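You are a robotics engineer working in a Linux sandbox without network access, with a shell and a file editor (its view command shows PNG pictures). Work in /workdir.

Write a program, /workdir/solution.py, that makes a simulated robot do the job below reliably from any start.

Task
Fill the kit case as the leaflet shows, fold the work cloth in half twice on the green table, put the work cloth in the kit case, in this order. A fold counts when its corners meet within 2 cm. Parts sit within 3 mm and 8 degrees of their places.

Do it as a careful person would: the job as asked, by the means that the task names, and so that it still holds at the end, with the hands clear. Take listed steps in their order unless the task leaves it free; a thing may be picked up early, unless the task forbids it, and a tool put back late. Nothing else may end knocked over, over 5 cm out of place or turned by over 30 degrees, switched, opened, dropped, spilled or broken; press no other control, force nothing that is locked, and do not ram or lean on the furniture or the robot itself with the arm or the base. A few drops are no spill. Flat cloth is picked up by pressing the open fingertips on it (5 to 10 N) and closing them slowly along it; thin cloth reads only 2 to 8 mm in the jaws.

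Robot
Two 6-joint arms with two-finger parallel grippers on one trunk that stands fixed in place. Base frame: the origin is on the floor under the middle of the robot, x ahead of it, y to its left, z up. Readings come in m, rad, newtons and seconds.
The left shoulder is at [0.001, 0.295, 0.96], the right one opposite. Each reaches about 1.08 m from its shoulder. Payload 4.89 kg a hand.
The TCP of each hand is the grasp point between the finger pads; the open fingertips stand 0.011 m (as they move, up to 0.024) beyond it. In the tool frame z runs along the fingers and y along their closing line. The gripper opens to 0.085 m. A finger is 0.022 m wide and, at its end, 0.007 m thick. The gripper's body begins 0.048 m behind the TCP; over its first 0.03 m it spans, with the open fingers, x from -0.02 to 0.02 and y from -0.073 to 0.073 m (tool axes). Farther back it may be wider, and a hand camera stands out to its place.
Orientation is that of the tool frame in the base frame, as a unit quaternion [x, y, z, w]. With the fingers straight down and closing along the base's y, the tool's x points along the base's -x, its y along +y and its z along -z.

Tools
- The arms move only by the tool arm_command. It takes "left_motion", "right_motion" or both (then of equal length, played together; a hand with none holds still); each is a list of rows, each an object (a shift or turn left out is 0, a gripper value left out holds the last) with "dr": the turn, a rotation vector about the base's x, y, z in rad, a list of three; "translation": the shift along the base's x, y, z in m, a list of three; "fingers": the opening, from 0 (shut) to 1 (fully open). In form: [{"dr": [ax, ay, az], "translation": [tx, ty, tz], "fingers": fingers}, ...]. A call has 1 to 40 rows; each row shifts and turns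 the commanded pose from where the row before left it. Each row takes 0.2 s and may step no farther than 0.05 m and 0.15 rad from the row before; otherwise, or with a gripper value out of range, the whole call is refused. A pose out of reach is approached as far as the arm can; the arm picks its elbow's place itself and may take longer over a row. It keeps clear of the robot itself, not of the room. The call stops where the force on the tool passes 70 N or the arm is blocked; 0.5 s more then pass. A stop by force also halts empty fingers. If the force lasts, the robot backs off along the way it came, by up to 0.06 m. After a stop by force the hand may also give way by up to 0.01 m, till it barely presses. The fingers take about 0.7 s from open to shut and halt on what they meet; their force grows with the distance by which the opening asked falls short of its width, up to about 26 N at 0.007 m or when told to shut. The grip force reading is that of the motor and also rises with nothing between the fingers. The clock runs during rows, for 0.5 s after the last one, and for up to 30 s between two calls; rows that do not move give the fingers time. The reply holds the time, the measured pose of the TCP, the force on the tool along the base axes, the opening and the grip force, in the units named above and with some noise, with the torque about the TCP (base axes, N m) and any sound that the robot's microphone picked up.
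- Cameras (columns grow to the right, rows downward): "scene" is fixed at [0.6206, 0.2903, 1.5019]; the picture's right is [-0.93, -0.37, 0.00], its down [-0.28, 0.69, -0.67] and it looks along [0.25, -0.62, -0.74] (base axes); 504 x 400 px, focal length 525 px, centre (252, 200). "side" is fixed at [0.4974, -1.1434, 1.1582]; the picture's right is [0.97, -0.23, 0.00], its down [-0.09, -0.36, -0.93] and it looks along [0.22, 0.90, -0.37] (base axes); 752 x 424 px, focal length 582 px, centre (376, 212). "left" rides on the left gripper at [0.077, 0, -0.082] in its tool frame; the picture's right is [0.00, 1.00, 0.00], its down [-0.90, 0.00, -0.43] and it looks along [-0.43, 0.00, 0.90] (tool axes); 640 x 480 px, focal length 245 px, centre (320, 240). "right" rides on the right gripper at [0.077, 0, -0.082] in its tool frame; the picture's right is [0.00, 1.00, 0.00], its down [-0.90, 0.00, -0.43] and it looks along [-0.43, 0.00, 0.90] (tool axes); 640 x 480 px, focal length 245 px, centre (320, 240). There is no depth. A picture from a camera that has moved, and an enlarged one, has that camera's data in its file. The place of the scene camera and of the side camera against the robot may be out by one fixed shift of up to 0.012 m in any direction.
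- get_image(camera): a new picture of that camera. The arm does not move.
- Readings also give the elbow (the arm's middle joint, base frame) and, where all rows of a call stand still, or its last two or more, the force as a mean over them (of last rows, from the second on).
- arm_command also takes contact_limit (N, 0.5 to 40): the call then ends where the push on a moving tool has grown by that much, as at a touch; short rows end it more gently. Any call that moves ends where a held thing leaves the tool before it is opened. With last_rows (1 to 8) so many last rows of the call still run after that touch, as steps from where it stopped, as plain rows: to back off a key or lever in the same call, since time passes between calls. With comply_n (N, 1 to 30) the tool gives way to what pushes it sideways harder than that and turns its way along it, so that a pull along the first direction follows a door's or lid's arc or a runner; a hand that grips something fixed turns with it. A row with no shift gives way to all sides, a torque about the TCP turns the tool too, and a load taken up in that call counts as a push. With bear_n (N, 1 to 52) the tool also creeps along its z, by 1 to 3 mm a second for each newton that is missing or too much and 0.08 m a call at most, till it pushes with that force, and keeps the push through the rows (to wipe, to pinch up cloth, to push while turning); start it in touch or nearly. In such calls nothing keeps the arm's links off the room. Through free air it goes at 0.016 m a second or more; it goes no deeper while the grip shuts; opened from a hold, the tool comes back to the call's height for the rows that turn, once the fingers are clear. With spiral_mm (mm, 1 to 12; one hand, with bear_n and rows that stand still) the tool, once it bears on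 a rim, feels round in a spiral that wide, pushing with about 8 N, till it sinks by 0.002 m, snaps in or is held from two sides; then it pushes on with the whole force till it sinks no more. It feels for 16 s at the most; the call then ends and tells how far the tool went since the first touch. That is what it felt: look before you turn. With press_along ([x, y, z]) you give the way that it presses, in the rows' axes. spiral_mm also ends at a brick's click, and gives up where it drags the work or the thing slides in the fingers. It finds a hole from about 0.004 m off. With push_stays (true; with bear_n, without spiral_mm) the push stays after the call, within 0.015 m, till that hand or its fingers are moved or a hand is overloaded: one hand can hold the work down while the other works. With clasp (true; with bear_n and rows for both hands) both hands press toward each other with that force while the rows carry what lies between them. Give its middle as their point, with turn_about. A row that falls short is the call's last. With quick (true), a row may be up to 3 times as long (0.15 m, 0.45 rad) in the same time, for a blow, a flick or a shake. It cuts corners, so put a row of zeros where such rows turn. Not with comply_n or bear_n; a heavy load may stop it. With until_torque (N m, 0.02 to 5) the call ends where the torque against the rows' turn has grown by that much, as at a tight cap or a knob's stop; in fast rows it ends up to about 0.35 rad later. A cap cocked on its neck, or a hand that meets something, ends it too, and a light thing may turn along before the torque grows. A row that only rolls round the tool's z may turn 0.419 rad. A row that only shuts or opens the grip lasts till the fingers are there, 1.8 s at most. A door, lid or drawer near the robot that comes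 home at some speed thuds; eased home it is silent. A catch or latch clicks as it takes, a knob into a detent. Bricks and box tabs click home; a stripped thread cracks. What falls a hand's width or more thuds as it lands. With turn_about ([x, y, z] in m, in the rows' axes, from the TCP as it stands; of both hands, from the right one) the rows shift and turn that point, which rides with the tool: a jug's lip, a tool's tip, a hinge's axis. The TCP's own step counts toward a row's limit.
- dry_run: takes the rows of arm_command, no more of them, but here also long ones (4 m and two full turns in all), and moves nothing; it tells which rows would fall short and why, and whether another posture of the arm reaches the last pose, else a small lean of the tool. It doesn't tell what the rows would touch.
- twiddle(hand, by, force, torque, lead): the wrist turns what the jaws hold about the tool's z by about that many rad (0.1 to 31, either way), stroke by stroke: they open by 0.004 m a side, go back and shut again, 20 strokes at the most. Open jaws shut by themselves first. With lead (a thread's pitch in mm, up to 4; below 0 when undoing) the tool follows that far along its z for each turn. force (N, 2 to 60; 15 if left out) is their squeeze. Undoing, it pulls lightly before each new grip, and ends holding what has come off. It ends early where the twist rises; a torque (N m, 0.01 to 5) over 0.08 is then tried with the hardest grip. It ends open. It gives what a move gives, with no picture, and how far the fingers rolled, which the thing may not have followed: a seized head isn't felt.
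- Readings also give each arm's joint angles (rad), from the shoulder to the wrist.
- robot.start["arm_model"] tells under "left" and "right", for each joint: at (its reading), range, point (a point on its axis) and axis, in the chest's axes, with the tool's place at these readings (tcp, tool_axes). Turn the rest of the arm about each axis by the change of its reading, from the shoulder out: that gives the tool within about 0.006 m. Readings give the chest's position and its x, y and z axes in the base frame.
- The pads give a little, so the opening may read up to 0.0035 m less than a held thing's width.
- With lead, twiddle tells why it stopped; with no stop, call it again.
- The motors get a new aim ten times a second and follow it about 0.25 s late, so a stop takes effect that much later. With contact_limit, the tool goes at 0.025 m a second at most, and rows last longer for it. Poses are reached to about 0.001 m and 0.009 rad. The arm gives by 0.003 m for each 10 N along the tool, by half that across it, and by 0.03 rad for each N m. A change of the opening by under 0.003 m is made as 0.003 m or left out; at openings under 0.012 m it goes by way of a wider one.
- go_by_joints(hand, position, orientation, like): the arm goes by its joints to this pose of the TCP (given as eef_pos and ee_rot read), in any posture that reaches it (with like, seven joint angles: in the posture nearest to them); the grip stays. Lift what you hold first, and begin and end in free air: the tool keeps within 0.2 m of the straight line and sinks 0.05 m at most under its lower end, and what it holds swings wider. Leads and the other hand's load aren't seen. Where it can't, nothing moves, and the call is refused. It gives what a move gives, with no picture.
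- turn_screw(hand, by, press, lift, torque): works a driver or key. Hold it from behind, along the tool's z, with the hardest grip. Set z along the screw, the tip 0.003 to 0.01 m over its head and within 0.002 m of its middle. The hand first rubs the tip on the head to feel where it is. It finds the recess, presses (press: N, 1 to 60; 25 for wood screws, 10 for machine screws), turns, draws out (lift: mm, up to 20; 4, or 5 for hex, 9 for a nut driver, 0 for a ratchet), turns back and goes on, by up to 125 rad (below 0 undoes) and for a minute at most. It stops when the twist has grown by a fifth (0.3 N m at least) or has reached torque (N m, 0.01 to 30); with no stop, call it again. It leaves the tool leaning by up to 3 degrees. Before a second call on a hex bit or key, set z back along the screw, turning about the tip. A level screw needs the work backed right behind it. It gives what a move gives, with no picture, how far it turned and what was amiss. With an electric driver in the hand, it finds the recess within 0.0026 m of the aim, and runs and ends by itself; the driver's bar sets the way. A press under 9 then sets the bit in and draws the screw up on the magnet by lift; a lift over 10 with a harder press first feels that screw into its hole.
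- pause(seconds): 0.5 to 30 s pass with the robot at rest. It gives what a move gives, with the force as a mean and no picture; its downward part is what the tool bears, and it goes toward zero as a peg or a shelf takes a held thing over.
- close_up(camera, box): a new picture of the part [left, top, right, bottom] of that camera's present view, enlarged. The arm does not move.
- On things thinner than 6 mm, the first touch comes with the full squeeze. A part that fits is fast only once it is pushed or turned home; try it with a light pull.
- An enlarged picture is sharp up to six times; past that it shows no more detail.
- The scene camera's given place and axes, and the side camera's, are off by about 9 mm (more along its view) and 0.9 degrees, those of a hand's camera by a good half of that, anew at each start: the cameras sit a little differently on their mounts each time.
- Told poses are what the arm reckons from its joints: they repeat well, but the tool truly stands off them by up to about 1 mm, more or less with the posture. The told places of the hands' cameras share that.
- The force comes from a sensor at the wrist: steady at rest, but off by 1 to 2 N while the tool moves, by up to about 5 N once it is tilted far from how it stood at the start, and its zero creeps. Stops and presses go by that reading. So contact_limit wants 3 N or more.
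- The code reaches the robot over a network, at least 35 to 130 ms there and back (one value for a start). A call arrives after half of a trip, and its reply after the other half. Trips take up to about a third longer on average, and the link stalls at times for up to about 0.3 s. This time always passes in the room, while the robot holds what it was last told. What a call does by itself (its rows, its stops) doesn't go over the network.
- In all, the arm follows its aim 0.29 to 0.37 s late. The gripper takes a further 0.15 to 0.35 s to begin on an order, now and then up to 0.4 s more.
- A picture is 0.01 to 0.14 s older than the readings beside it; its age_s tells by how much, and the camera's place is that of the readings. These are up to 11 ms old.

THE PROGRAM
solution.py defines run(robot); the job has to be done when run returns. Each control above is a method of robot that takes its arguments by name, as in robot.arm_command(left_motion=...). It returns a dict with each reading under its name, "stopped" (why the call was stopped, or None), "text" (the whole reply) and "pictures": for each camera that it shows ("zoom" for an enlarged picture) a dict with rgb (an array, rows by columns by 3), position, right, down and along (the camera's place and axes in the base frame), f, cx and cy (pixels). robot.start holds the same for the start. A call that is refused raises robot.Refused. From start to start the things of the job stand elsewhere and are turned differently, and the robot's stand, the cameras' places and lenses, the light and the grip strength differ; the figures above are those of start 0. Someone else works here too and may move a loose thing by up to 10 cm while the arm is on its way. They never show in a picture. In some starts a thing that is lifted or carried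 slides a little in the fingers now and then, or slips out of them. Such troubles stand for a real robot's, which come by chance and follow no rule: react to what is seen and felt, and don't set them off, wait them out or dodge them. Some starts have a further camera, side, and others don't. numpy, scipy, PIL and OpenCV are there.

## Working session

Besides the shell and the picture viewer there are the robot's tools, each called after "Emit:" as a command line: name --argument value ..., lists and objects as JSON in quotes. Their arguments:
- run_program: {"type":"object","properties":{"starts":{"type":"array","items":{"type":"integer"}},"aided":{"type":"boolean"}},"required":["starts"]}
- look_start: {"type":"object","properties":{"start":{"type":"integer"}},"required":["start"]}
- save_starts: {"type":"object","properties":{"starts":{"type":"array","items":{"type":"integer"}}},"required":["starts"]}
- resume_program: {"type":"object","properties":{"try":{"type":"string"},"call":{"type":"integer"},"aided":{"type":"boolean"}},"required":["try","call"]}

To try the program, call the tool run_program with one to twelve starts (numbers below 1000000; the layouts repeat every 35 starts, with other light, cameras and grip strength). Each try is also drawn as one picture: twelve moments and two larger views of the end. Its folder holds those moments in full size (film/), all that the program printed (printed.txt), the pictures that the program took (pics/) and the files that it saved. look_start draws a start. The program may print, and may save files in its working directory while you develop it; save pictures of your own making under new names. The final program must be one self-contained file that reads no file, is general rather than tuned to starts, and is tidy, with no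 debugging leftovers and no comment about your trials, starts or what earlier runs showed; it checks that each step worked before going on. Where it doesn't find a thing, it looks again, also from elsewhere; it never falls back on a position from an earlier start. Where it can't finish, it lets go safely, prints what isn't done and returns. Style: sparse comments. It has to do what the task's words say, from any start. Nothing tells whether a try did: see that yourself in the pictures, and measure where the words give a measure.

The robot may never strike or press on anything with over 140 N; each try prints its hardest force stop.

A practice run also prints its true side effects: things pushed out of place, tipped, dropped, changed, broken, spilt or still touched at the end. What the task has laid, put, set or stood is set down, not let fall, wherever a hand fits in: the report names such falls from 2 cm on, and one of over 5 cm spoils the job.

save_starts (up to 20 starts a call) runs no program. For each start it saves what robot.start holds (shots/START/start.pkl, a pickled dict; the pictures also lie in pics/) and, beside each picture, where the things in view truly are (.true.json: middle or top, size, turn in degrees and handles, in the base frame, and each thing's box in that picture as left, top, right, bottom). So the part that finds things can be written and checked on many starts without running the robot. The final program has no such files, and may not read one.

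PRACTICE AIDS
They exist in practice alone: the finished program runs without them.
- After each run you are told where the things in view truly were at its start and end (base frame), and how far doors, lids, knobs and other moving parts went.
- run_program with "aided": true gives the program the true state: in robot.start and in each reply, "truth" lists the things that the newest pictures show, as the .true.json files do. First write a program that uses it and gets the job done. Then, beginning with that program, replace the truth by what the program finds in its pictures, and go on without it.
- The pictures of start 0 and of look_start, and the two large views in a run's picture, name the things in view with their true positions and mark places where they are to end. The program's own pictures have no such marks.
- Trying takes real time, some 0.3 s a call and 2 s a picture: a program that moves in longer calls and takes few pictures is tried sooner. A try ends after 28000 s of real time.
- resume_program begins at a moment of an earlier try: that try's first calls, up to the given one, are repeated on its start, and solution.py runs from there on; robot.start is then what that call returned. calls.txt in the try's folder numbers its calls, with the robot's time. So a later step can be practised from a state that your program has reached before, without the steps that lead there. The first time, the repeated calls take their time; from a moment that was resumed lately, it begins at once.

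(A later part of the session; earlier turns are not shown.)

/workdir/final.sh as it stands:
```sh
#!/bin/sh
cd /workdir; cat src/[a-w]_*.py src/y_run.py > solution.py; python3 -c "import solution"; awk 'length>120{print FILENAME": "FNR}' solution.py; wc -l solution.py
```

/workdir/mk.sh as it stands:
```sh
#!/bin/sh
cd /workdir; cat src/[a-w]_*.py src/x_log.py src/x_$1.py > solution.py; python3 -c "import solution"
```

```bash
cd /workdir; cat src/f_fold.py src/y_run.py
```

```text
def hand_gap(p, width, obstacles):
    """Least distance to the points from the gripper's thin linkage, its core, the box on its back and its camera."""
    x, y, z = attitude(p).inv().apply(obstacles - p[:3]).T
    finger = width / 2 + 0.013
    links = np.interp(-z, [0.04, 0.046, 0.1, 0.125], [finger, finger + 0.017, 0.069, 0.038])
    core = [np.interp(-z, [0.04, 0.06, 0.12, 0.125], half)
            for half in ([0.011, 0.02, 0.02, 0.038], [finger, finger, 0.03, 0.038])]
    solids = ([abs(x) - 0.0135, abs(y) - links, z], [abs(x) - core[0], abs(y) - core[1], z],
              [abs(x + 0.042) - 0.012, abs(y) - 0.02, abs(z + 0.127) - 0.021],
              [abs(x - 0.075) - 0.028, abs(y) - 0.024, abs(z + 0.115) - 0.022])
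    return min(np.max(gaps, axis=0).min() for gaps in solids)


class Stance:
    """The hands' poses for the first fold; far is where the cloth's ends are to land, in the cloth's frame."""

    SPOTS = {"left": 0.102, "right": -0.102}
    BIAS = {"left": 0.0025, "right": -0.002}
    LIFT = [(-0.01, 0.14, 35), (0, 0.13, 40)]
    LAY = [(-0.01, 0.105, 40), (-0.06, 0.08, 45), (-0.11, 0.045, 50), (-0.14, 0.022, 50)]
    LEAVE = [(-0.17, 0.04, 45), (-0.18, 0.10, 30), (-0.17, 0.15, 20)]

    def __init__(self, frame, lean, more, far):
        self.frame, self.lean, self.more, self.far = frame, lean, more, far

    def hands(self, x, z, roll):
        """Both hands on a line across the cloth, each with its lower fingertip corner over its spot."""
        leans = self.lean + self.more * np.clip((z - 0.03) / 0.07, 0, 1), 0.0
        return {hand: pose(self.frame.world((self.far + x, spot - 0.011 * np.cos(t) * np.sign(t))),
                           TABLE + z + 0.011 * np.sin(t), self.frame.yaw + np.pi / 2, -roll * DEG, -t)
                for (hand, spot), t in zip(self.SPOTS.items(), leans)}

    def path(self, points):
        return {hand: [self.hands(*p)[hand] for p in points] for hand in self.SPOTS}

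    def centre_on(self, cloth):
        left, right = (cloth.world(cloth.halfway(y) + [self.BIAS[hand], 0]) for hand, y in self.SPOTS.items())
        self.frame = Frame((left + right) / 2, -np.arctan2(*(left - right)))


class Folder:
    """Folds the cloth twice and lays it in the bay."""

    SIZES = [(0.26, 0.26), (0.26, 0.128), (0.126, 0.128)]
    PINCH, SCOOP = 0.03, 0.06
    APPROACH = [(0.055, 0.03, 42), (0.05, -0.03, 47), (0.012, -0.028, 50), (0.006, 0.004, 50)]
    ARC = [(-0.95, 0.035, 47), (-0.7, 0.062, 25), (-0.2, 0.072, -5), (0.35, 0.058, -32), (0.75, 0.035, -40),
           (1, 0.018, -40)]
    HOIST = [(0.005, 0.035, 5), (0.04, 0.1, 25), (0.08, 0.165, 30)]
    DRAPE = [(0.085, 0.125), (0.078, 0.1), (0.052, 0.075), (0.022, 0.045), (0, 0.022)]

    def __init__(self, cell):
        self.cell = cell
        self.cloth, self.edges = None, None
        self.folds, self.stowed = 0, False

    def run(self):
        """Each round takes the step that the cloth's outline calls for, so a step that failed comes again."""
        self.survey()
        for _ in range(10):
            self.lay_out()
            self.folds = self.count_folds()
            (self.first_fold, self.second_fold, self.stow)[self.folds]()
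            if self.stowed:
                return
        raise Trouble("the cloth could not be handled")

    def count_folds(self):
        cloth = self.cloth
        if cloth.size[1] > 1.5 * cloth.size[0]:
            cloth = self.cloth = cloth.turned(np.pi / 2)
        for folds, size in enumerate(self.SIZES):
            if np.abs(cloth.size - size).max() < 0.02:
                return folds
        raise Trouble("the cloth lies askew or rumpled")

    def survey(self):
        cell = self.cell
        for aside, height in ((-0.2, 0.42), (-0.3, 0.44), (-0.1, 0.4)):
            view = cell.overlook(cell.case.world((-0.02, aside)), 0.6, height)
            self.edges = table_edges(view, cell.case)
            if self.edges is not None and cell.check_case(view):
                self.cloth = find_cloth(view, cell.case.world((0, -0.3)), 0.4, 0.0, self.edges, TABLE + 0.002)
                if self.cloth:
                    return
        raise Trouble("the cloth was not found")

    def see(self):
        """The cloth as it shows from above, in a frame turned about as it is thought to be."""
        xy, best = self.cloth.xy, None
        for half, height in ((0.27, 0.36), (0.4, 0.42), (0.55, 0.44)):
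            view = self.cell.overlook(np.maximum(xy, self.edges + 0.1), half, height)
            seen = find_cloth(view, xy, half, self.cloth.yaw, self.edges, TABLE + 0.002)
            if seen:
                xy, best = seen.xy, seen
                if np.all((seen.world(seen.outline[~seen.sure]) - self.edges).min(axis=1) < 0.006):
                    break
        if not best:
            raise Trouble("the cloth was lost from sight")
        return best

    def obstacles(self):
        rim = self.cell.case.world(rectangle(Case.HALF, 60)[0])
        return np.vstack([level(rim, RIM)] + [part.body() for part in self.cell.parts])

    def unmoved(self):
        return self.cloth.agreement(self.cell.look(), self.edges) > 0.9

    def shove(self, goal, spot=(0, 0), top=TABLE):
        """Presses the open fingers on that spot of the cloth and slides it into the given frame."""
        cell, frames = self.cell, (self.cloth, goal)
        twist = np.pi / 2 * np.round((self.cloth.yaw + goal.yaw) / np.pi)
        tilts = [cell.reaching(f.world(spot), (top, top + 0.06), f.yaw - twist) for f in frames]
        if None in tilts:
            raise Trouble("the cloth is out of reach")
        z = top + 0.011 * np.sin(max(tilts)) - tip_rise(JAW)
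        start, end = (pose(f.world(spot), z, f.yaw - twist, 0, max(tilts)) for f in frames)
        cell.travel(raised(start, 0.025), jaws=JAW)
        if not self.unmoved():
            return
        self.touch("right", start)
        rows = cell.plan({"right": [at_height(end, cell.at()[2])]}, 0.015, 0.08)["right"]
        cell.play({"right": [{"translation": [0, 0, 0]}] * 2 + rows}, bear_n=4, press_along=[0, 0, -1])
        cell.move(raised(cell.at(), 0.06))
        self.cloth.xy, self.cloth.yaw = goal.xy, goal.yaw

    def touch(self, hand, goal):
        if not self.cell.move(**{hand: raised(goal, -0.012)}, contact_limit=3.5):
            raise Trouble("the table was not felt under the cloth")

    def bring(self, goal, spot=(0, 0)):
        """Slides the cloth until it is seen to lie in this frame."""
        for leeway in (0.005, 0.007, 0.009, 0.012, 0.015):
            if max(*np.abs(goal.local(self.cloth.xy)), 0.115 * abs(self.cloth.yaw - goal.yaw)) < leeway:
                return
            self.shove(goal, spot)
            if not self.cloth.follow(self.see()):
                self.lay_out()
        raise Trouble("the cloth could not be slid into place")

    def lay_out(self):
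        """Brings the cloth wholly on the table and takes its outline."""
        for _ in range(4):
            self.cloth = self.see()
            if self.cloth.whole:
                return
            middle = self.edges[0] + 0.2, (self.obstacles()[:, 1].min() + self.edges[1]) / 2
            self.shove(Frame(middle, self.cloth.yaw - wrap(self.cloth.yaw, np.pi / 2)))
        raise Trouble("the cloth could not be laid out")

    def stance(self):
        """Where to fold: the left hand has to reach over the case, for which the cloth may hang over the edge."""
        case, obstacles, options = self.cell.case, self.obstacles(), []
        for hang, yaw, gap in product(np.arange(0, 0.101, 0.02), (0.0, np.clip(case.yaw, -0.15, 0.15)),
                                      (0.012, 0.022, 0.035, 0.05)):
            frame = Frame((self.edges[0] + 0.135 - hang, case.xy[1] - 0.2), yaw)
            beside = frame.local(obstacles)
            frame.xy = frame.world((0, beside[beside[:, 0] < 0.16, 1].min() - gap - 0.13))
            far = max(0.055, self.edges[0] + 0.14 - frame.xy[0])
            over = self.edges[1] + 0.02 - frame.world((0, Stance.SPOTS["right"]))[1]
            for lean, more in product(np.arange(25, 46, 5) * DEG, (0, 10 * DEG)):
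                stance = Stance(frame, lean, more, far)
                poses = [stance.hands(*p)["left"] for p in ((-far, 0, 0), *Stance.LIFT, *Stance.LAY[::3])]
                excess = max(stretch("left", p) for p in poses) - 0.803
                room = min(hand_gap(p, self.PINCH, obstacles) for p in (poses[0], poses[-1]))
                flaws = sum(max(0, v) for v in (excess, 0.008 - room, over))
                options.append((hang / 0.08 + (lean + more / 2) / (20 * DEG) - 4 * gap + 200 * flaws, stance))
        return min(options, key=lambda o: o[0])[1]

    def sharpen(self):
        """Measures the cloth from close by; says whether it still lies as it did."""
        cell, cloth = self.cell, self.cloth
        before = cloth.xy
        cell.travel(pose(cloth.world((0, 0.07)), TABLE + 0.1, cloth.yaw + np.pi / 2), jaws=self.PINCH)
        seen = find_cloth(cell.look(), cloth.xy, 0.2, cloth.yaw, self.edges, TABLE + 0.0015)
        return bool(seen) and cloth.follow(seen) and np.linalg.norm(cloth.xy - before) < 0.006

    def first_fold(self):
        """Both hands pinch the midline, lift it until the halves hang together and lay it towards the robot."""
        cell = self.cell
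        stance = self.stance()
        goal, far, lean = stance.frame, stance.far, stance.lean
        self.bring(goal, (max(-0.025, self.edges[0] + 0.035 - min(goal.xy[0], self.cloth.xy[0])), 0))
        if not self.sharpen():
            return
        cloth = self.cloth
        stance.centre_on(cloth)
        down = stance.hands(-far, 0, 0)
        cell.move(down["right"] + [0, -0.03, 0.12, 0, 0, 0])
        cell.move(left=[pose((0.45, 0.0), 1.0, 0, 0, -lean / 2), down["left"] + [-0.05, 0.05, 0.2, -0.5, 0, 0]],
                  jaws=self.PINCH)
        cell.move(**stance.path([(-far, 0.08, 0), (-far, 0.012, 0)]))
        cell.move(**stance.path([(-far, 0.006, 0)]))
        if self.pinch(down) and self.carry(stance.path([(-far, 0.06, 10), *Stance.LIFT]), 0.02):
            self.carry(stance.path(Stance.LAY), 0.012)
            self.release(down, -1, 4)
            cell.move(**stance.path(Stance.LEAVE), step=0.015)
            cloth.xy, cloth.yaw = cloth.world((far - 0.09, 0)), cloth.yaw + np.pi / 2
        else:
            cell.move(**stance.path([(-far, 0.008, 0)]), step=0.012)
            cell.grip([self.PINCH], down)
            cell.move(**stance.path([(-far, 0.15, 0)]))
        cell.move(left=[pose((0.5, -0.1), 1.0, 1.0, 0, -lean / 2), Cell.PARK],
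                  right=[pose(cell.at()[:2], 0.92, 0.9), pose(cell.at()[:2] + [0.05, 0], 0.98)], jaws=JAW)

    def empty(self, hands):
        return [hand for hand in hands if self.cell.width(hand) < 0.0008]

    def pinch(self, spots):
        """Presses the fingertips on the cloth and shuts them along it; a hand that missed tries again."""
        cell, hands = self.cell, list(spots)
        widths = [self.PINCH] * 2 + list(np.linspace(self.PINCH, 0, 9)) + [0] * 4
        for force in (7, 8.5, 10):
            for hand in hands:
                self.touch(hand, raised(spots[hand], -tip_rise(self.PINCH)))
            if cell.grip(widths, hands, bear_n=force, press_along=[0, 0, -1]):
                cell.grip([0] * 5, hands, bear_n=force, press_along=[0, 0, -1])
            hands = self.empty(spots)
            if not hands:
                return True
            cell.move(**{hand: raised(spots[hand], 0.008) for hand in hands})
            cell.grip([self.PINCH], hands)
        return False

    def carry(self, paths, step):
        """Goes through the poses, also after a stop on the way; says whether the cloth is still held."""
        for _ in range(3):
            if not self.cell.move(**paths, step=step) or self.empty(paths):
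                break
            nearest = np.argmin([self.cell.miss("right", p) for p in paths["right"]])
            paths = {hand: path[nearest:] for hand, path in paths.items()}
        return not self.empty(paths)

    def release(self, hands, upper, steps):
        """Opens the leaning fingers while the lower one stays where it is."""
        shift = attitude(self.cell.at()).apply([0, 0.003 * upper, 0]).tolist()
        rows = [{"fingers": 0.1 * (k + 1), "translation": shift} for k in range(steps)]
        self.cell.play({hand: rows + [{"fingers": 0.1 * steps}] * 2 for hand in hands})

    def beside(self, x, tilt, out, z, roll, width=SCOOP):
        """The pose with the lower fingertip this far out from the table's side and above its top."""
        p = pose((x, self.edges[1] - out), TABLE + z, 0, roll * DEG, tilt)
        p[:3] += attitude(p).apply([0, width / 2, tip_rise(width)])
        return p

    def reaches(self, x, tilt):
        return all(stretch("right", self.beside(x, tilt, *p)) < 0.79 for p in self.APPROACH)

    def scoop(self, x, tilt=0.0):
        """Takes what juts over the table's side by its faces, the lower finger coming up from below."""
        cell = self.cell
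        way = [self.beside(x, tilt, *p) for p in self.APPROACH]
        cell.travel(way[0], jaws=self.SCOOP)
        if not self.unmoved():
            return False
        cell.move(way[1:], step=0.01)
        widths = np.linspace(self.SCOOP, 0.004, 9)[1:]
        rows = cell.plan({"right": [self.beside(x, tilt, *self.APPROACH[-1], w) for w in widths]})["right"]
        if cell.play({"right": [{**row, "fingers": w / JAW} for row, w in zip(rows, widths)] + [{"fingers": 0}] * 3}):
            cell.move(self.beside(x, tilt, *self.APPROACH[-1], widths[-1]), jaws=0)
        if self.empty(["right"]):
            cell.move(raised(cell.at(), 0.05), jaws=self.PINCH)
            return False
        return True

    def withdraw(self, side):
        p, way = self.cell.at(), side * heading(self.cell.at()[3] + np.pi / 2)
        self.cell.move([p + [*way * 0.03, 0.016, 0, 0, 0], p + [*way * 0.042, 0.06, 0, side * 20 * DEG, 0]], step=0.012)

    def berth(self):
        """The x for the second fold, and the hand's tilt, that keep the hand in reach and clear of the case."""
        obstacles, options = self.obstacles(), []
        for x, tilt in product(self.edges[0] + np.arange(0.14, 0.281, 0.02), np.arange(0, 21, 5) * DEG):
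            if self.reaches(x + 0.012, tilt):
                room = min(hand_gap(pose((x, self.edges[1] + y), TABLE + z, 0, -40 * DEG, tilt), 0.026, obstacles)
                           for y, z in ((0.23, 0.02), (0.255, 0.04)))
                options.append((min(room, 0.02) - 0.03 * tilt - 0.02 * abs(x - self.edges[0] - 0.22), x, tilt))
        if not options:
            raise Trouble("the table's side is out of reach")
        return max(options)[1:]

    def second_fold(self):
        """The right hand takes the strip's end at the table's side and carries it over to the other end."""
        cell = self.cell
        x, tilt = self.berth()
        self.bring(Frame((x, self.edges[1] + self.cloth.size[0] / 2 - 0.028), np.pi / 2))
        cloth = self.cloth
        if not self.scoop(cloth.world((cloth.corners[0] + cloth.corners[3]) / 2)[0], tilt):
            return
        start = cloth.local(cell.at())
        middle = (cloth.corners[0, 0] + cloth.corners[1, 0]) / 2
        radius = middle - start[0] - 0.004
        arc = [pose(cloth.world((middle + radius * u, start[1])), TABLE + z, cloth.yaw - np.pi / 2, roll * DEG, tilt)
               for u, z, roll in self.ARC]
        if self.carry({"right": arc}, 0.012):
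            cloth.xy = cloth.world((0.065, 0))
        self.release(["right"], -1, 3)
        self.withdraw(1)

    def drape(self):
        case = self.cell.case
        return [pose(case.world(Case.BAY + [-0.015, y - 0.032]), FLOOR + z, case.yaw, 45 * DEG) for y, z in self.DRAPE]

    def stow(self):
        """Takes the packet by its four open corners, and drapes it into the bay."""
        cell = self.cell
        x = next((x for x in self.edges[0] + np.arange(0.2, 0.1, -0.01) if self.reaches(x, 0.0)), self.edges[0] + 0.1)
        self.bring(Frame((x + 0.01, self.edges[1] + self.cloth.size[0] / 2 - 0.032), -np.pi / 2))
        if not self.scoop(self.cloth.world((self.cloth.size[0] / 2, -0.015))[0]):
            return
        lift = [cell.at() + [0, y, z, 0, -roll * DEG, 0] for y, z, roll in self.HOIST]
        if not (self.carry({"right": lift}, 0.015) and self.carry({"right": [raised(self.drape()[0], 0.04)]}, 0.02)):
            return
        if not cell.check_case(cell.look(level(cell.case.xy, FOAM), 0.3)):
            self.carry({"right": [raised(self.drape()[0], 0.12)]}, 0.02)
            cell.check_case(cell.look(level(cell.case.xy, FOAM), 0.4))
        self.carry({"right": [raised(self.drape()[0], 0.04), *self.drape()]}, 0.012)
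        self.release(["right"], 1, 3)
        self.withdraw(-1)
        self.stowed = self.in_bay()

    def in_bay(self):
        """Looks at the packet in the bay, and slides it off a wall that it rests on."""
        cell = self.cell
        for _ in range(3):
            view = cell.overlook(cell.case.world(Case.BAY), 0.2, 0.3)
            cell.check_case(view)
            bay = Frame(cell.case.world(Case.BAY), cell.case.yaw)
            seen = find_cloth(view, bay.xy, 0.17, bay.yaw, self.edges, FLOOR + 0.006)
            if not seen or np.any(np.abs(bay.local(seen.xy)) > Case.BAY_HALF):
                return False
            self.cloth = seen
            if seen.size.max() > 0.155:
                raise Trouble("the cloth came open in the case")
            if np.all(np.abs(bay.local(seen.world(seen.outline))) < Case.BAY_HALF + 0.003):
                return True
            self.shove(bay, seen.local(bay.xy) / 2, FLOOR)
        raise Trouble("the cloth rests on the wall of its bay")


def run(robot):
    cell = Cell(robot)
    folder = Folder(cell)
    try:
        cell.survey()
        Filler(cell).run()
        folder.run()
        print("The kit case is filled, and the folded cloth lies in it.")
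    except Exception as trouble:
        undone = [f"seat the {part.name}" for part in cell.parts if not part.seated]
        undone += ["fold the cloth", "fold it again"][folder.folds:] + ["lay the cloth in the case"]
        print(f"Stopped: {trouble}. Not done: {', '.join(undone)}.")
        with suppress(Trouble):
            cell.give_up()
```

```bash
cd /workdir; cat src/x_log.py src/x_full.py src/x_drop.py t36.py sm.py
```

```text
import pickle, time, builtins
def print(*a):
    with open('dbg.txt', 'a') as f: builtins.print(*a, file=f)
np.set_printoptions(suppress=True, linewidth=200)
NAMES = dict(zip([p.name for p in kit()], ['mint kit spool','rose kit spool','blue bead tube','amber bead tube','wax block','clasp tin','glue stick','needle case']))
class Spy:
    def __init__(s, robot):
        s.robot = robot; s.start = robot.start; s.Refused = robot.Refused; s.T = {}; s.log = []; s.take(robot.start); s.n = 0; s.last = robot.start; s.tag = ''; s.filler = None; s.trace = 0
    def take(s, r):
        t = r.get('truth')
        if t:
            t = t['things'] if isinstance(t, dict) else t
            s.T.update({x['name'] + ('_top' if 'top' in x else ''): x for x in t})
    def __getattr__(s, name):
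        def call(**kw):
            r = getattr(s.robot, name)(**kw); s.take(r); s.n += 1
            if 'right_eef_pos' in r: s.last = r
            if name in ('get_image', 'close_up'):
                s.log.append(dict(n=s.n, tag=s.tag, pic=list(r['pictures'].values())[0], T=dict(s.T), state={k: v for k, v in s.last.items() if k.startswith(('right_', 'left_'))}, held=getattr(SPY, 'filler', None) and SPY.filler.held, case=SPY.cell.case and (SPY.cell.case.xy, SPY.cell.case.yaw)))
            if name == 'arm_command' and (r['stopped'] or 'spiral_mm' in kw):
                print('   [%d] stop:' % s.n, 'touch' if 'changed by' in str(r['stopped']) else r['stopped'], np.round(r['right_contact_force'], 1), [l for l in r['text'].split('\n') if not l.startswith(('left', 'right', 'time', 'chest', 'truth', 'stopped'))] or '')
            return r
        return call
def hook(cls, name, after=None, before=None):
    old = getattr(cls, name)
    def new(self, *a, **k):
        if before: before(self, *a, **k)
        r = old(self, *a, **k)
        if after: after(self, r, *a, **k)
        return r
    setattr(cls, name, new)
def mm(x): return np.round(np.array(x) * 1e3, 1)
def tru(part):
    t = SPY.T.get(NAMES[part.name]); return t
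def err(part, pos, rot):
    t = tru(part)
    return (mm(pos + rot.apply(UP * part.height / 2) - t['centre']), 'tilt', t['tilt']) if t else ''
def settag(t): SPY.tag = t
hook(Cell, 'survey', lambda s, r: print('mount', mm(s.mount[:3]), 'case', s.case.xy.round(4), round(s.case.yaw / DEG, 1)))
hook(Cell, 'check_case', lambda s, r, v: print('   case', r, mm(s.case.world((-0.09, 0)) - s._c.world((-0.09, 0))), round((s.case.yaw - s._c.yaw) / DEG, 2)), lambda s, v: setattr(s, '_c', s.case))
hook(Filler, 'pick', lambda s, r, p: print('  pick', r, 'w', mm(s.cell.width()), *([mm(s.held[0]), np.round(s.grip[3:] / DEG), round(s.end / DEG)] if r else [])), lambda s, p: (print(p.name, '[%d]' % SPY.n), settag('pick ' + p.name)))
hook(Filler, 'spot', lambda s, r, p, span: print('   spot', span, r, *err(p, p.pos, p.rot)))
hook(Filler, 'place', lambda s, r, p: print('  place', p.seated), lambda s, p: settag('place ' + p.name))
def insp(s, r, view, part):
    print('   held', round(r, 2), *err(part, part.pos, part.rot), 'w', mm(s.cell.width()))
hook(Filler, 'measure_held', insp, lambda s, *a: setattr(s, '_h', s.held))
hook(Filler, 'insert', lambda s, r, part, sp: print('   seat', r, mm(s.carried()[0] - level(s.cell.case.world(part.pocket), FLOOR)), s.cell.force().round(1), 'calls', SPY.n - s._n), lambda s, *a: setattr(s, '_n', SPY.n))
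hook(Filler, 'sits', lambda s, r, v, p: print('   sits', r, mm(LAST['fit'][0] - p.pos), round(LAST['fit'][2], 2), *err(p, p.pos, p.rot)))
hook(Filler, 'confirm', lambda s, r, p: print('   confirm', r, *err(p, p.pos, p.rot), 'share', round(LAST['fit'][2], 2)))
LAST = {}
_fit = fit_part
def fit_part(*a, **k):
    LAST['fit'] = _fit(*a, **k); return LAST['fit']
def cl(tag, f=None):
    t = SPY.T.get('work cloth')
    if not t: return
    C = np.array(t.get('own_corners', t['corners'])); d = np.linalg.norm(C[:, None] - C, axis=2); iu = np.triu_indices(4, 1); ds = np.sort(d[iu])
    if f is not None: C = np.c_[f.local(C), C[:, 2] - TABLE]
    else: C = C - np.r_[C.mean(0)[:2], TABLE]
    print('  ', tag, 'pairs', np.round(ds * 1e3).astype(int).tolist(), np.round(C * 1e3).astype(int).tolist())
def sawn(s, r, *a, **k):
    print('   see [%d]' % SPY.n, r.xy.round(3), round(r.yaw / DEG, 1), 'size', mm(r.size), 'area', round(r.area * 1e4), r.whole, 'pred', mm(r.xy - s.cloth.xy), round((r.yaw - s.cloth.yaw) / DEG, 1)); cl('truth', r)
hook(Folder, 'see', sawn)
hook(Cloth, 'follow', lambda s, r, seen: (print('   follow', r, s.xy.round(3), round(s.yaw / DEG, 1)), cl('truth', s)))
hook(Folder, 'stance', lambda s, r: print('   stance', r.frame.xy.round(3), round(r.frame.yaw / DEG), 'lean', round(r.lean / DEG), round(r.more / DEG), round(r.far, 3), 'edges', s.edges.round(3)))
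hook(Folder, 'pinch', lambda s, r, h, *a: print('   pinch [%d]' % SPY.n, r, [(mm(s.cell.width(x)).item(), s.cell.force(x)[2].round(1).item(), mm(s.cell.at(x)[2] - TABLE).item()) for x in h]))
hook(Folder, 'scoop', lambda s, r, x, *a: print('   pinch scoop [%d]' % SPY.n, r, mm(s.cell.width()), s.cell.force().round(1)))
for name in ('first_fold', 'second_fold', 'stow'):
    hook(Folder, name, None, lambda s, name=name: (print(name, '[%d]' % SPY.n), settag(name)))
def C3():
    t = SPY.T.get('work cloth'); return np.array(t['own_corners'])
def fold_before(s, *a):
    if 'work cloth' not in SPY.T: return
    LAST['C'] = C3(); LAST['F'] = Frame(s.cloth.xy, s.cloth.yaw); LAST['off'] = LAST['F'].local(LAST['C'])
def fold_after(s, r, *a, **k):
    if 'C' not in LAST: return
    F = LAST['F']; B = F.local(LAST.pop('C')); A = F.local(C3()); far = B[:, 0] > 0
    P = C3(); d = np.linalg.norm(P[:, None] - P, axis=2)
    if np.ptp(B[:, 1]) > 0.2:
        e = [A[far & (B[:, 1] * k > 0)][0] - A[~far & (B[:, 1] * k > 0)][0] for k in (1, -1)]
        print('RES fold1 L', mm(e[0]).round(), 'R', mm(e[1]).round(), 'mid', mm(B.mean(0)).round(), 'size', mm(r.size).round(), round(r.area * 1e4))
    elif np.ptp(B[:, 0]) > 0.2:
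        print('RES fold2', mm(A[~far].mean(0) - A[far].mean(0)).round(), 'max', mm(d.max()).round(), 'mid', mm(B.mean(0)).round(), 'moved', mm(A[far].mean(0) - B[far].mean(0)).round(), 'size', mm(r.size).round(), round(r.area * 1e4))
hook(Folder, 'see', fold_after)
hook(Folder, 'pinch', None, fold_before)
hook(Folder, 'scoop', None, fold_before)
def trace(s, tag='', pics=False):
    SPY.get_image(camera='right')
    if pics: SPY.get_image(camera='left')
    if pics and 'side' in SPY.start['pictures']:
        c = SPY.start['pictures']['side']; d = np.array([c['right'], c['down'], c['along']]) @ (s.at()[:3] + [0, 0.04, -0.03] - np.array(c['position'])); u, v = c['cx'] + c['f'] * d[0] / d[2], c['cy'] + c['f'] * d[1] / d[2]
        u = np.clip(u, 100, 652); v = np.clip(v, 75, 349); SPY.close_up(camera='side', box=[int(u - 100), int(v - 75), int(u + 100), int(v + 75)])
    C = C3(); F = LAST['F']; B = LAST['off']; order = np.argsort(B[:, 0] // 0.5 * 10 + B[:, 1])
    print('TR', tag, np.round(np.c_[F.local(C), C[:, 2] - TABLE][order] * 1e3).astype(int).tolist(), mm(s.width()))
def finale(cell):
    t = SPY.T.get('work cloth')
    if t:
        P = C3(); print('RES end max', mm(np.linalg.norm(P[:, None] - P, axis=2).max()).round(), 'centre', mm(cell.case.local(np.array(t['centre'])) - Case.BAY).round(), 'z', mm(t['centre'][2] - FLOOR).round(), mm(P[:, 2] - FLOOR).round())
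def where(s, *a):
    if 'work cloth' not in SPY.T: return
    C = C3()[:, :2]; d = C[3] - C[2]; yaw = -np.arctan2(*d) - np.arctan2(2.0, 260); F = Frame((C[2] + C[3]) / 2 - turn(yaw) @ [0.1313, -0.001], yaw)
    if abs(yaw) < 0.5: print('NOTE hands', [mm(F.local(s.cell.at(x))).tolist() for x in ('left', 'right')], 'bias', mm(Stance.BIAS['left']), Stance.SPOTS['left'])
hook(Folder, 'pinch', None, where)
hook(Folder, 'berth', lambda s, r: print('NOTE berth', round(r[0] - s.edges[0], 2), round(r[1] / DEG)))
hook(Folder, 'unmoved', lambda s, r, *a: (r or print('NOTE unmoved False')) and SPY.log[-1].update(cloth=dict(s.cloth.__dict__), edges=s.edges, tag='unmoved'))
hook(Folder, 'in_bay', lambda s, r: print('RES bay', r, *([mm(s.cell.case.local(s.cloth.xy) - Case.BAY), mm(s.cloth.size)] if s.cloth else [])), lambda s: settag('bay'))
hook(Filler, 'inspect', None, lambda s, parts, sides: sides[0] is not None and (print('inspect [%d]' % SPY.n), settag('inspect')))
hook(Filler, 'line_up', lambda s, r, p: r or print('   line_up False'))
def score(cell):
    T = SPY.T
    if 'kit case' not in T: return
    t = T['kit case']; F = Case(t['centre'][:2], (t['yaw'] + 90) * DEG)
    print('RES parts', [(int(np.linalg.norm(F.local(T[NAMES[p.name]]['centre']) - p.pocket) * 1e3), int(round((T[NAMES[p.name]]['centre'][2] - p.height / 2 - FLOOR) * 1e3))) for p in cell.parts])
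def run(robot):
    global SPY
    SPY = Spy(robot); cell = Cell(SPY); SPY.filler = Filler(cell); SPY.cell = cell
    try:
        cell.survey(); SPY.filler.run(); Folder(cell).run()
    except Trouble as e:
        print('TROUBLE', e); builtins.print('TROUBLE', e)
    finally:
        finale(cell); score(cell); pickle.dump(dict(log=SPY.log, mount=cell.mount, gain=cell.gain), open('log.pkl', 'wb'))
def run(robot):
    global SPY
    SPY = Spy(robot); cell = Cell(SPY); f = SPY.filler = Filler(cell); SPY.cell = cell
    try:
        cell.survey(); f.find_all()
        for k, part in enumerate(cell.parts):
            if part.name == 'clasp tin' or not f.pick(part): continue
            p = raised(cell.at(), 0.03); cell.move(p)
            p[5] = (p[5] + 30 * DEG) if p[5] < 0.1 and k % 2 else (p[5] - (42 if part.half[0] > 0.011 else 28) * DEG); p[2] += 0.01
            cell.move(p); cell.grip([2 * part.half[0] + 0.02]); cell.move(at_height(p, 0.9)); f.held = None
            settag('lying ' + part.name)
            xy = np.minimum(part.pos[:2], [0.8, 0.1]); cell.travel(pose(xy, 0.95, 0, 0, cell.reaching(xy, [0.95], 0) or 0), jaws=JAW)
            cell.look(part.middle(), 0.17)
            t = tru(part); builtins.print(part.name, t['tilt'], t['yaw'], t['centre'][2])
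            xy = np.array(t['centre'][:2]); cell.travel(pose(xy, 0.85, 0.5, 0, cell.reaching(xy, [0.85], 0.5) or 0)); cell.look(np.array(t['centre']), 0.07)
    except Trouble as e:
        print('TROUBLE', e); builtins.print('TROUBLE', e)
    finally:
        pickle.dump(dict(log=SPY.log, mount=cell.mount, gain=cell.gain), open('log.pkl', 'wb'))
from dev import *
new=find_cloth
exec(open('old/src_053/c_things.py').read().split('def find_cloth')[1].join(['def old_cloth','']))
rows=[]
for d in sorted(glob.glob('runs/05[45]_start*')):
  r,n=d[5:8],int(d.split('start')[1]); L=runlog(r,n)
  for l in L:
    if l['tag'] in('first_fold','second_fold','stow','bay') and (l['tcp'][2]>0.9 and l['pic']['f']>250 and abs(l['rot'].apply(UP)[1])<0.3):
        c=np.array(l['T']['work cloth']['centre']); t=l['T']['green table']; e=np.array(t['top'][:2])-[0.33,0.6]
        z=FLOOR+0.006 if l['tag']=='bay' else TABLE+0.002
        a,b=(f(l['v'],c[:2],0.17 if l['tag']=='bay' else 0.27,0,e,z) for f in (old_cloth,new))
        rows.append((n,l['n'],*((b.size-a.size)*1e3),(b.area-a.area)*1e4,np.linalg.norm(b.xy-a.xy)*1e3))
R=np.array(rows); print(len(R),np.median(R[:,2:],axis=0).round(2)); print(R[np.argsort(-np.abs(R[:,2:]).max(1))[:10]].round(1))
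import sys,glob,re
for d in sorted(glob.glob(f'runs/{sys.argv[1]}_start*'),key=lambda d:int(d.split('start')[-1])):
    out=[]; cur=''
    for l in open(d+'/dbg.txt'):
        s=re.sub(r' +',' ',l.strip()).replace('. ',' ').replace('[ ','[').replace('.]',']').replace('RES ','')
        if not l.startswith((' ','RES','NOTE')): cur=s.split(' [')[0]
        n=[float(x) for x in re.findall(r'-?\d+\.?\d*',s)]
        if s.startswith('fold1'): out.append(s.split(' mid')[0])
        elif s.startswith('fold2'): out.append(s.split(' mid')[0])
        elif s.startswith('end max'): out.append(s.split(' z')[0])
        elif s.startswith('parts'):
            if max(map(abs,n))>2: out.append(s)
        elif s.startswith('see'): continue
        elif 'False' in s or 'TROUBLE' in s or 'Leaving' in s or ('stop:' in s and 'touch' not in s and 'sank' not in s) or s.startswith('case') and max(map(abs,n[:2]))>8 or s.startswith('held') and len(n)>5 and (max(map(abs,n[1:4]))>5 or n[4]>3): out.append(f'<{cur}: {s[:100]}>')
    print(d.split('start')[-1],' | '.join(out))
```

```bash
cd /workdir; ./mk.sh full; sed -i "s/l\['T'\]\['green table'\]/l['T']['green table_top']/" t36.py; python3 t36.py; cat dev.py
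```

```text
141 [-0.45 -0.47 -0.94  0.35]
[[ 89.  243.    0.5   0.   63.8   0.3]
 [ 63.  285.   -3.7   1.5  -2.9   1.3]
 [ 59.  292.   -0.4  -2.   -3.3   0.6]
 [ 67.  262.    2.2  -3.2  -1.4   1.8]
 [ 48.  296.    0.1  -2.5  -3.1   0.8]
 [ 57.  308.    0.5  -2.5  -3.    0.8]
 [ 52.  261.    0.   -0.5  -3.    0.3]
 [ 60.  308.   -2.8  -0.3  -2.6   1.6]
 [ 58.  294.    0.5  -2.   -2.7   0.6]
 [ 56.  292.   -0.6  -1.   -2.6   0.6]]
from dat import *
import time
exec(''.join(open(f).read() for f in sorted(glob.glob('/workdir/src/[a-w]_*.py'))))
np.set_printoptions(suppress=True,linewidth=200)
NAMES=['mint kit spool','rose kit spool','blue bead tube','amber bead tube','wax block','clasp tin','glue stick','needle case']
def runlog(r,n):
    x=pickle.load(open(glob.glob(f'/workdir/runs/{r}_start{n}')[0]+'/log.pkl','rb'))
    for l in x['log']:
        v=l['v']=View(l['pic'],x['mount'],x['gain']); st=l['state']; l['tcp']=np.array(st['right_eef_pos']); l['rot']=Rotation.from_quat(st['right_ee_rot'])
        v.hidden=v.cover([l['tcp']+l['rot'].apply(s) for s in finger_solids(st['right_width'])],0.0005)
    return x['log']
def draw(l,part,pos,rot,col=(255,255,0),im=None):
    v=l['v']; im=l['pic']['rgb'].copy() if im is None else im
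    if pos is not None:
        for p in v.project(pos+rot.apply(contour(v,part,pos,rot)[0])): cv2.circle(im,tuple(np.round(p).astype(int).tolist()),1,col,-1)
    return im
def heldpose(l):
    rot=Rotation.from_quat(l['state']['right_ee_rot']); return np.array(l['state']['right_eef_pos'])+rot.apply(l['held'][0]),rot*l['held'][1]
PARTS={p.name:p for p in kit()}
```

```bash
cd /workdir; ./final.sh; cp solution.py old/solution_058.py
```

```text
1417 solution.py
```

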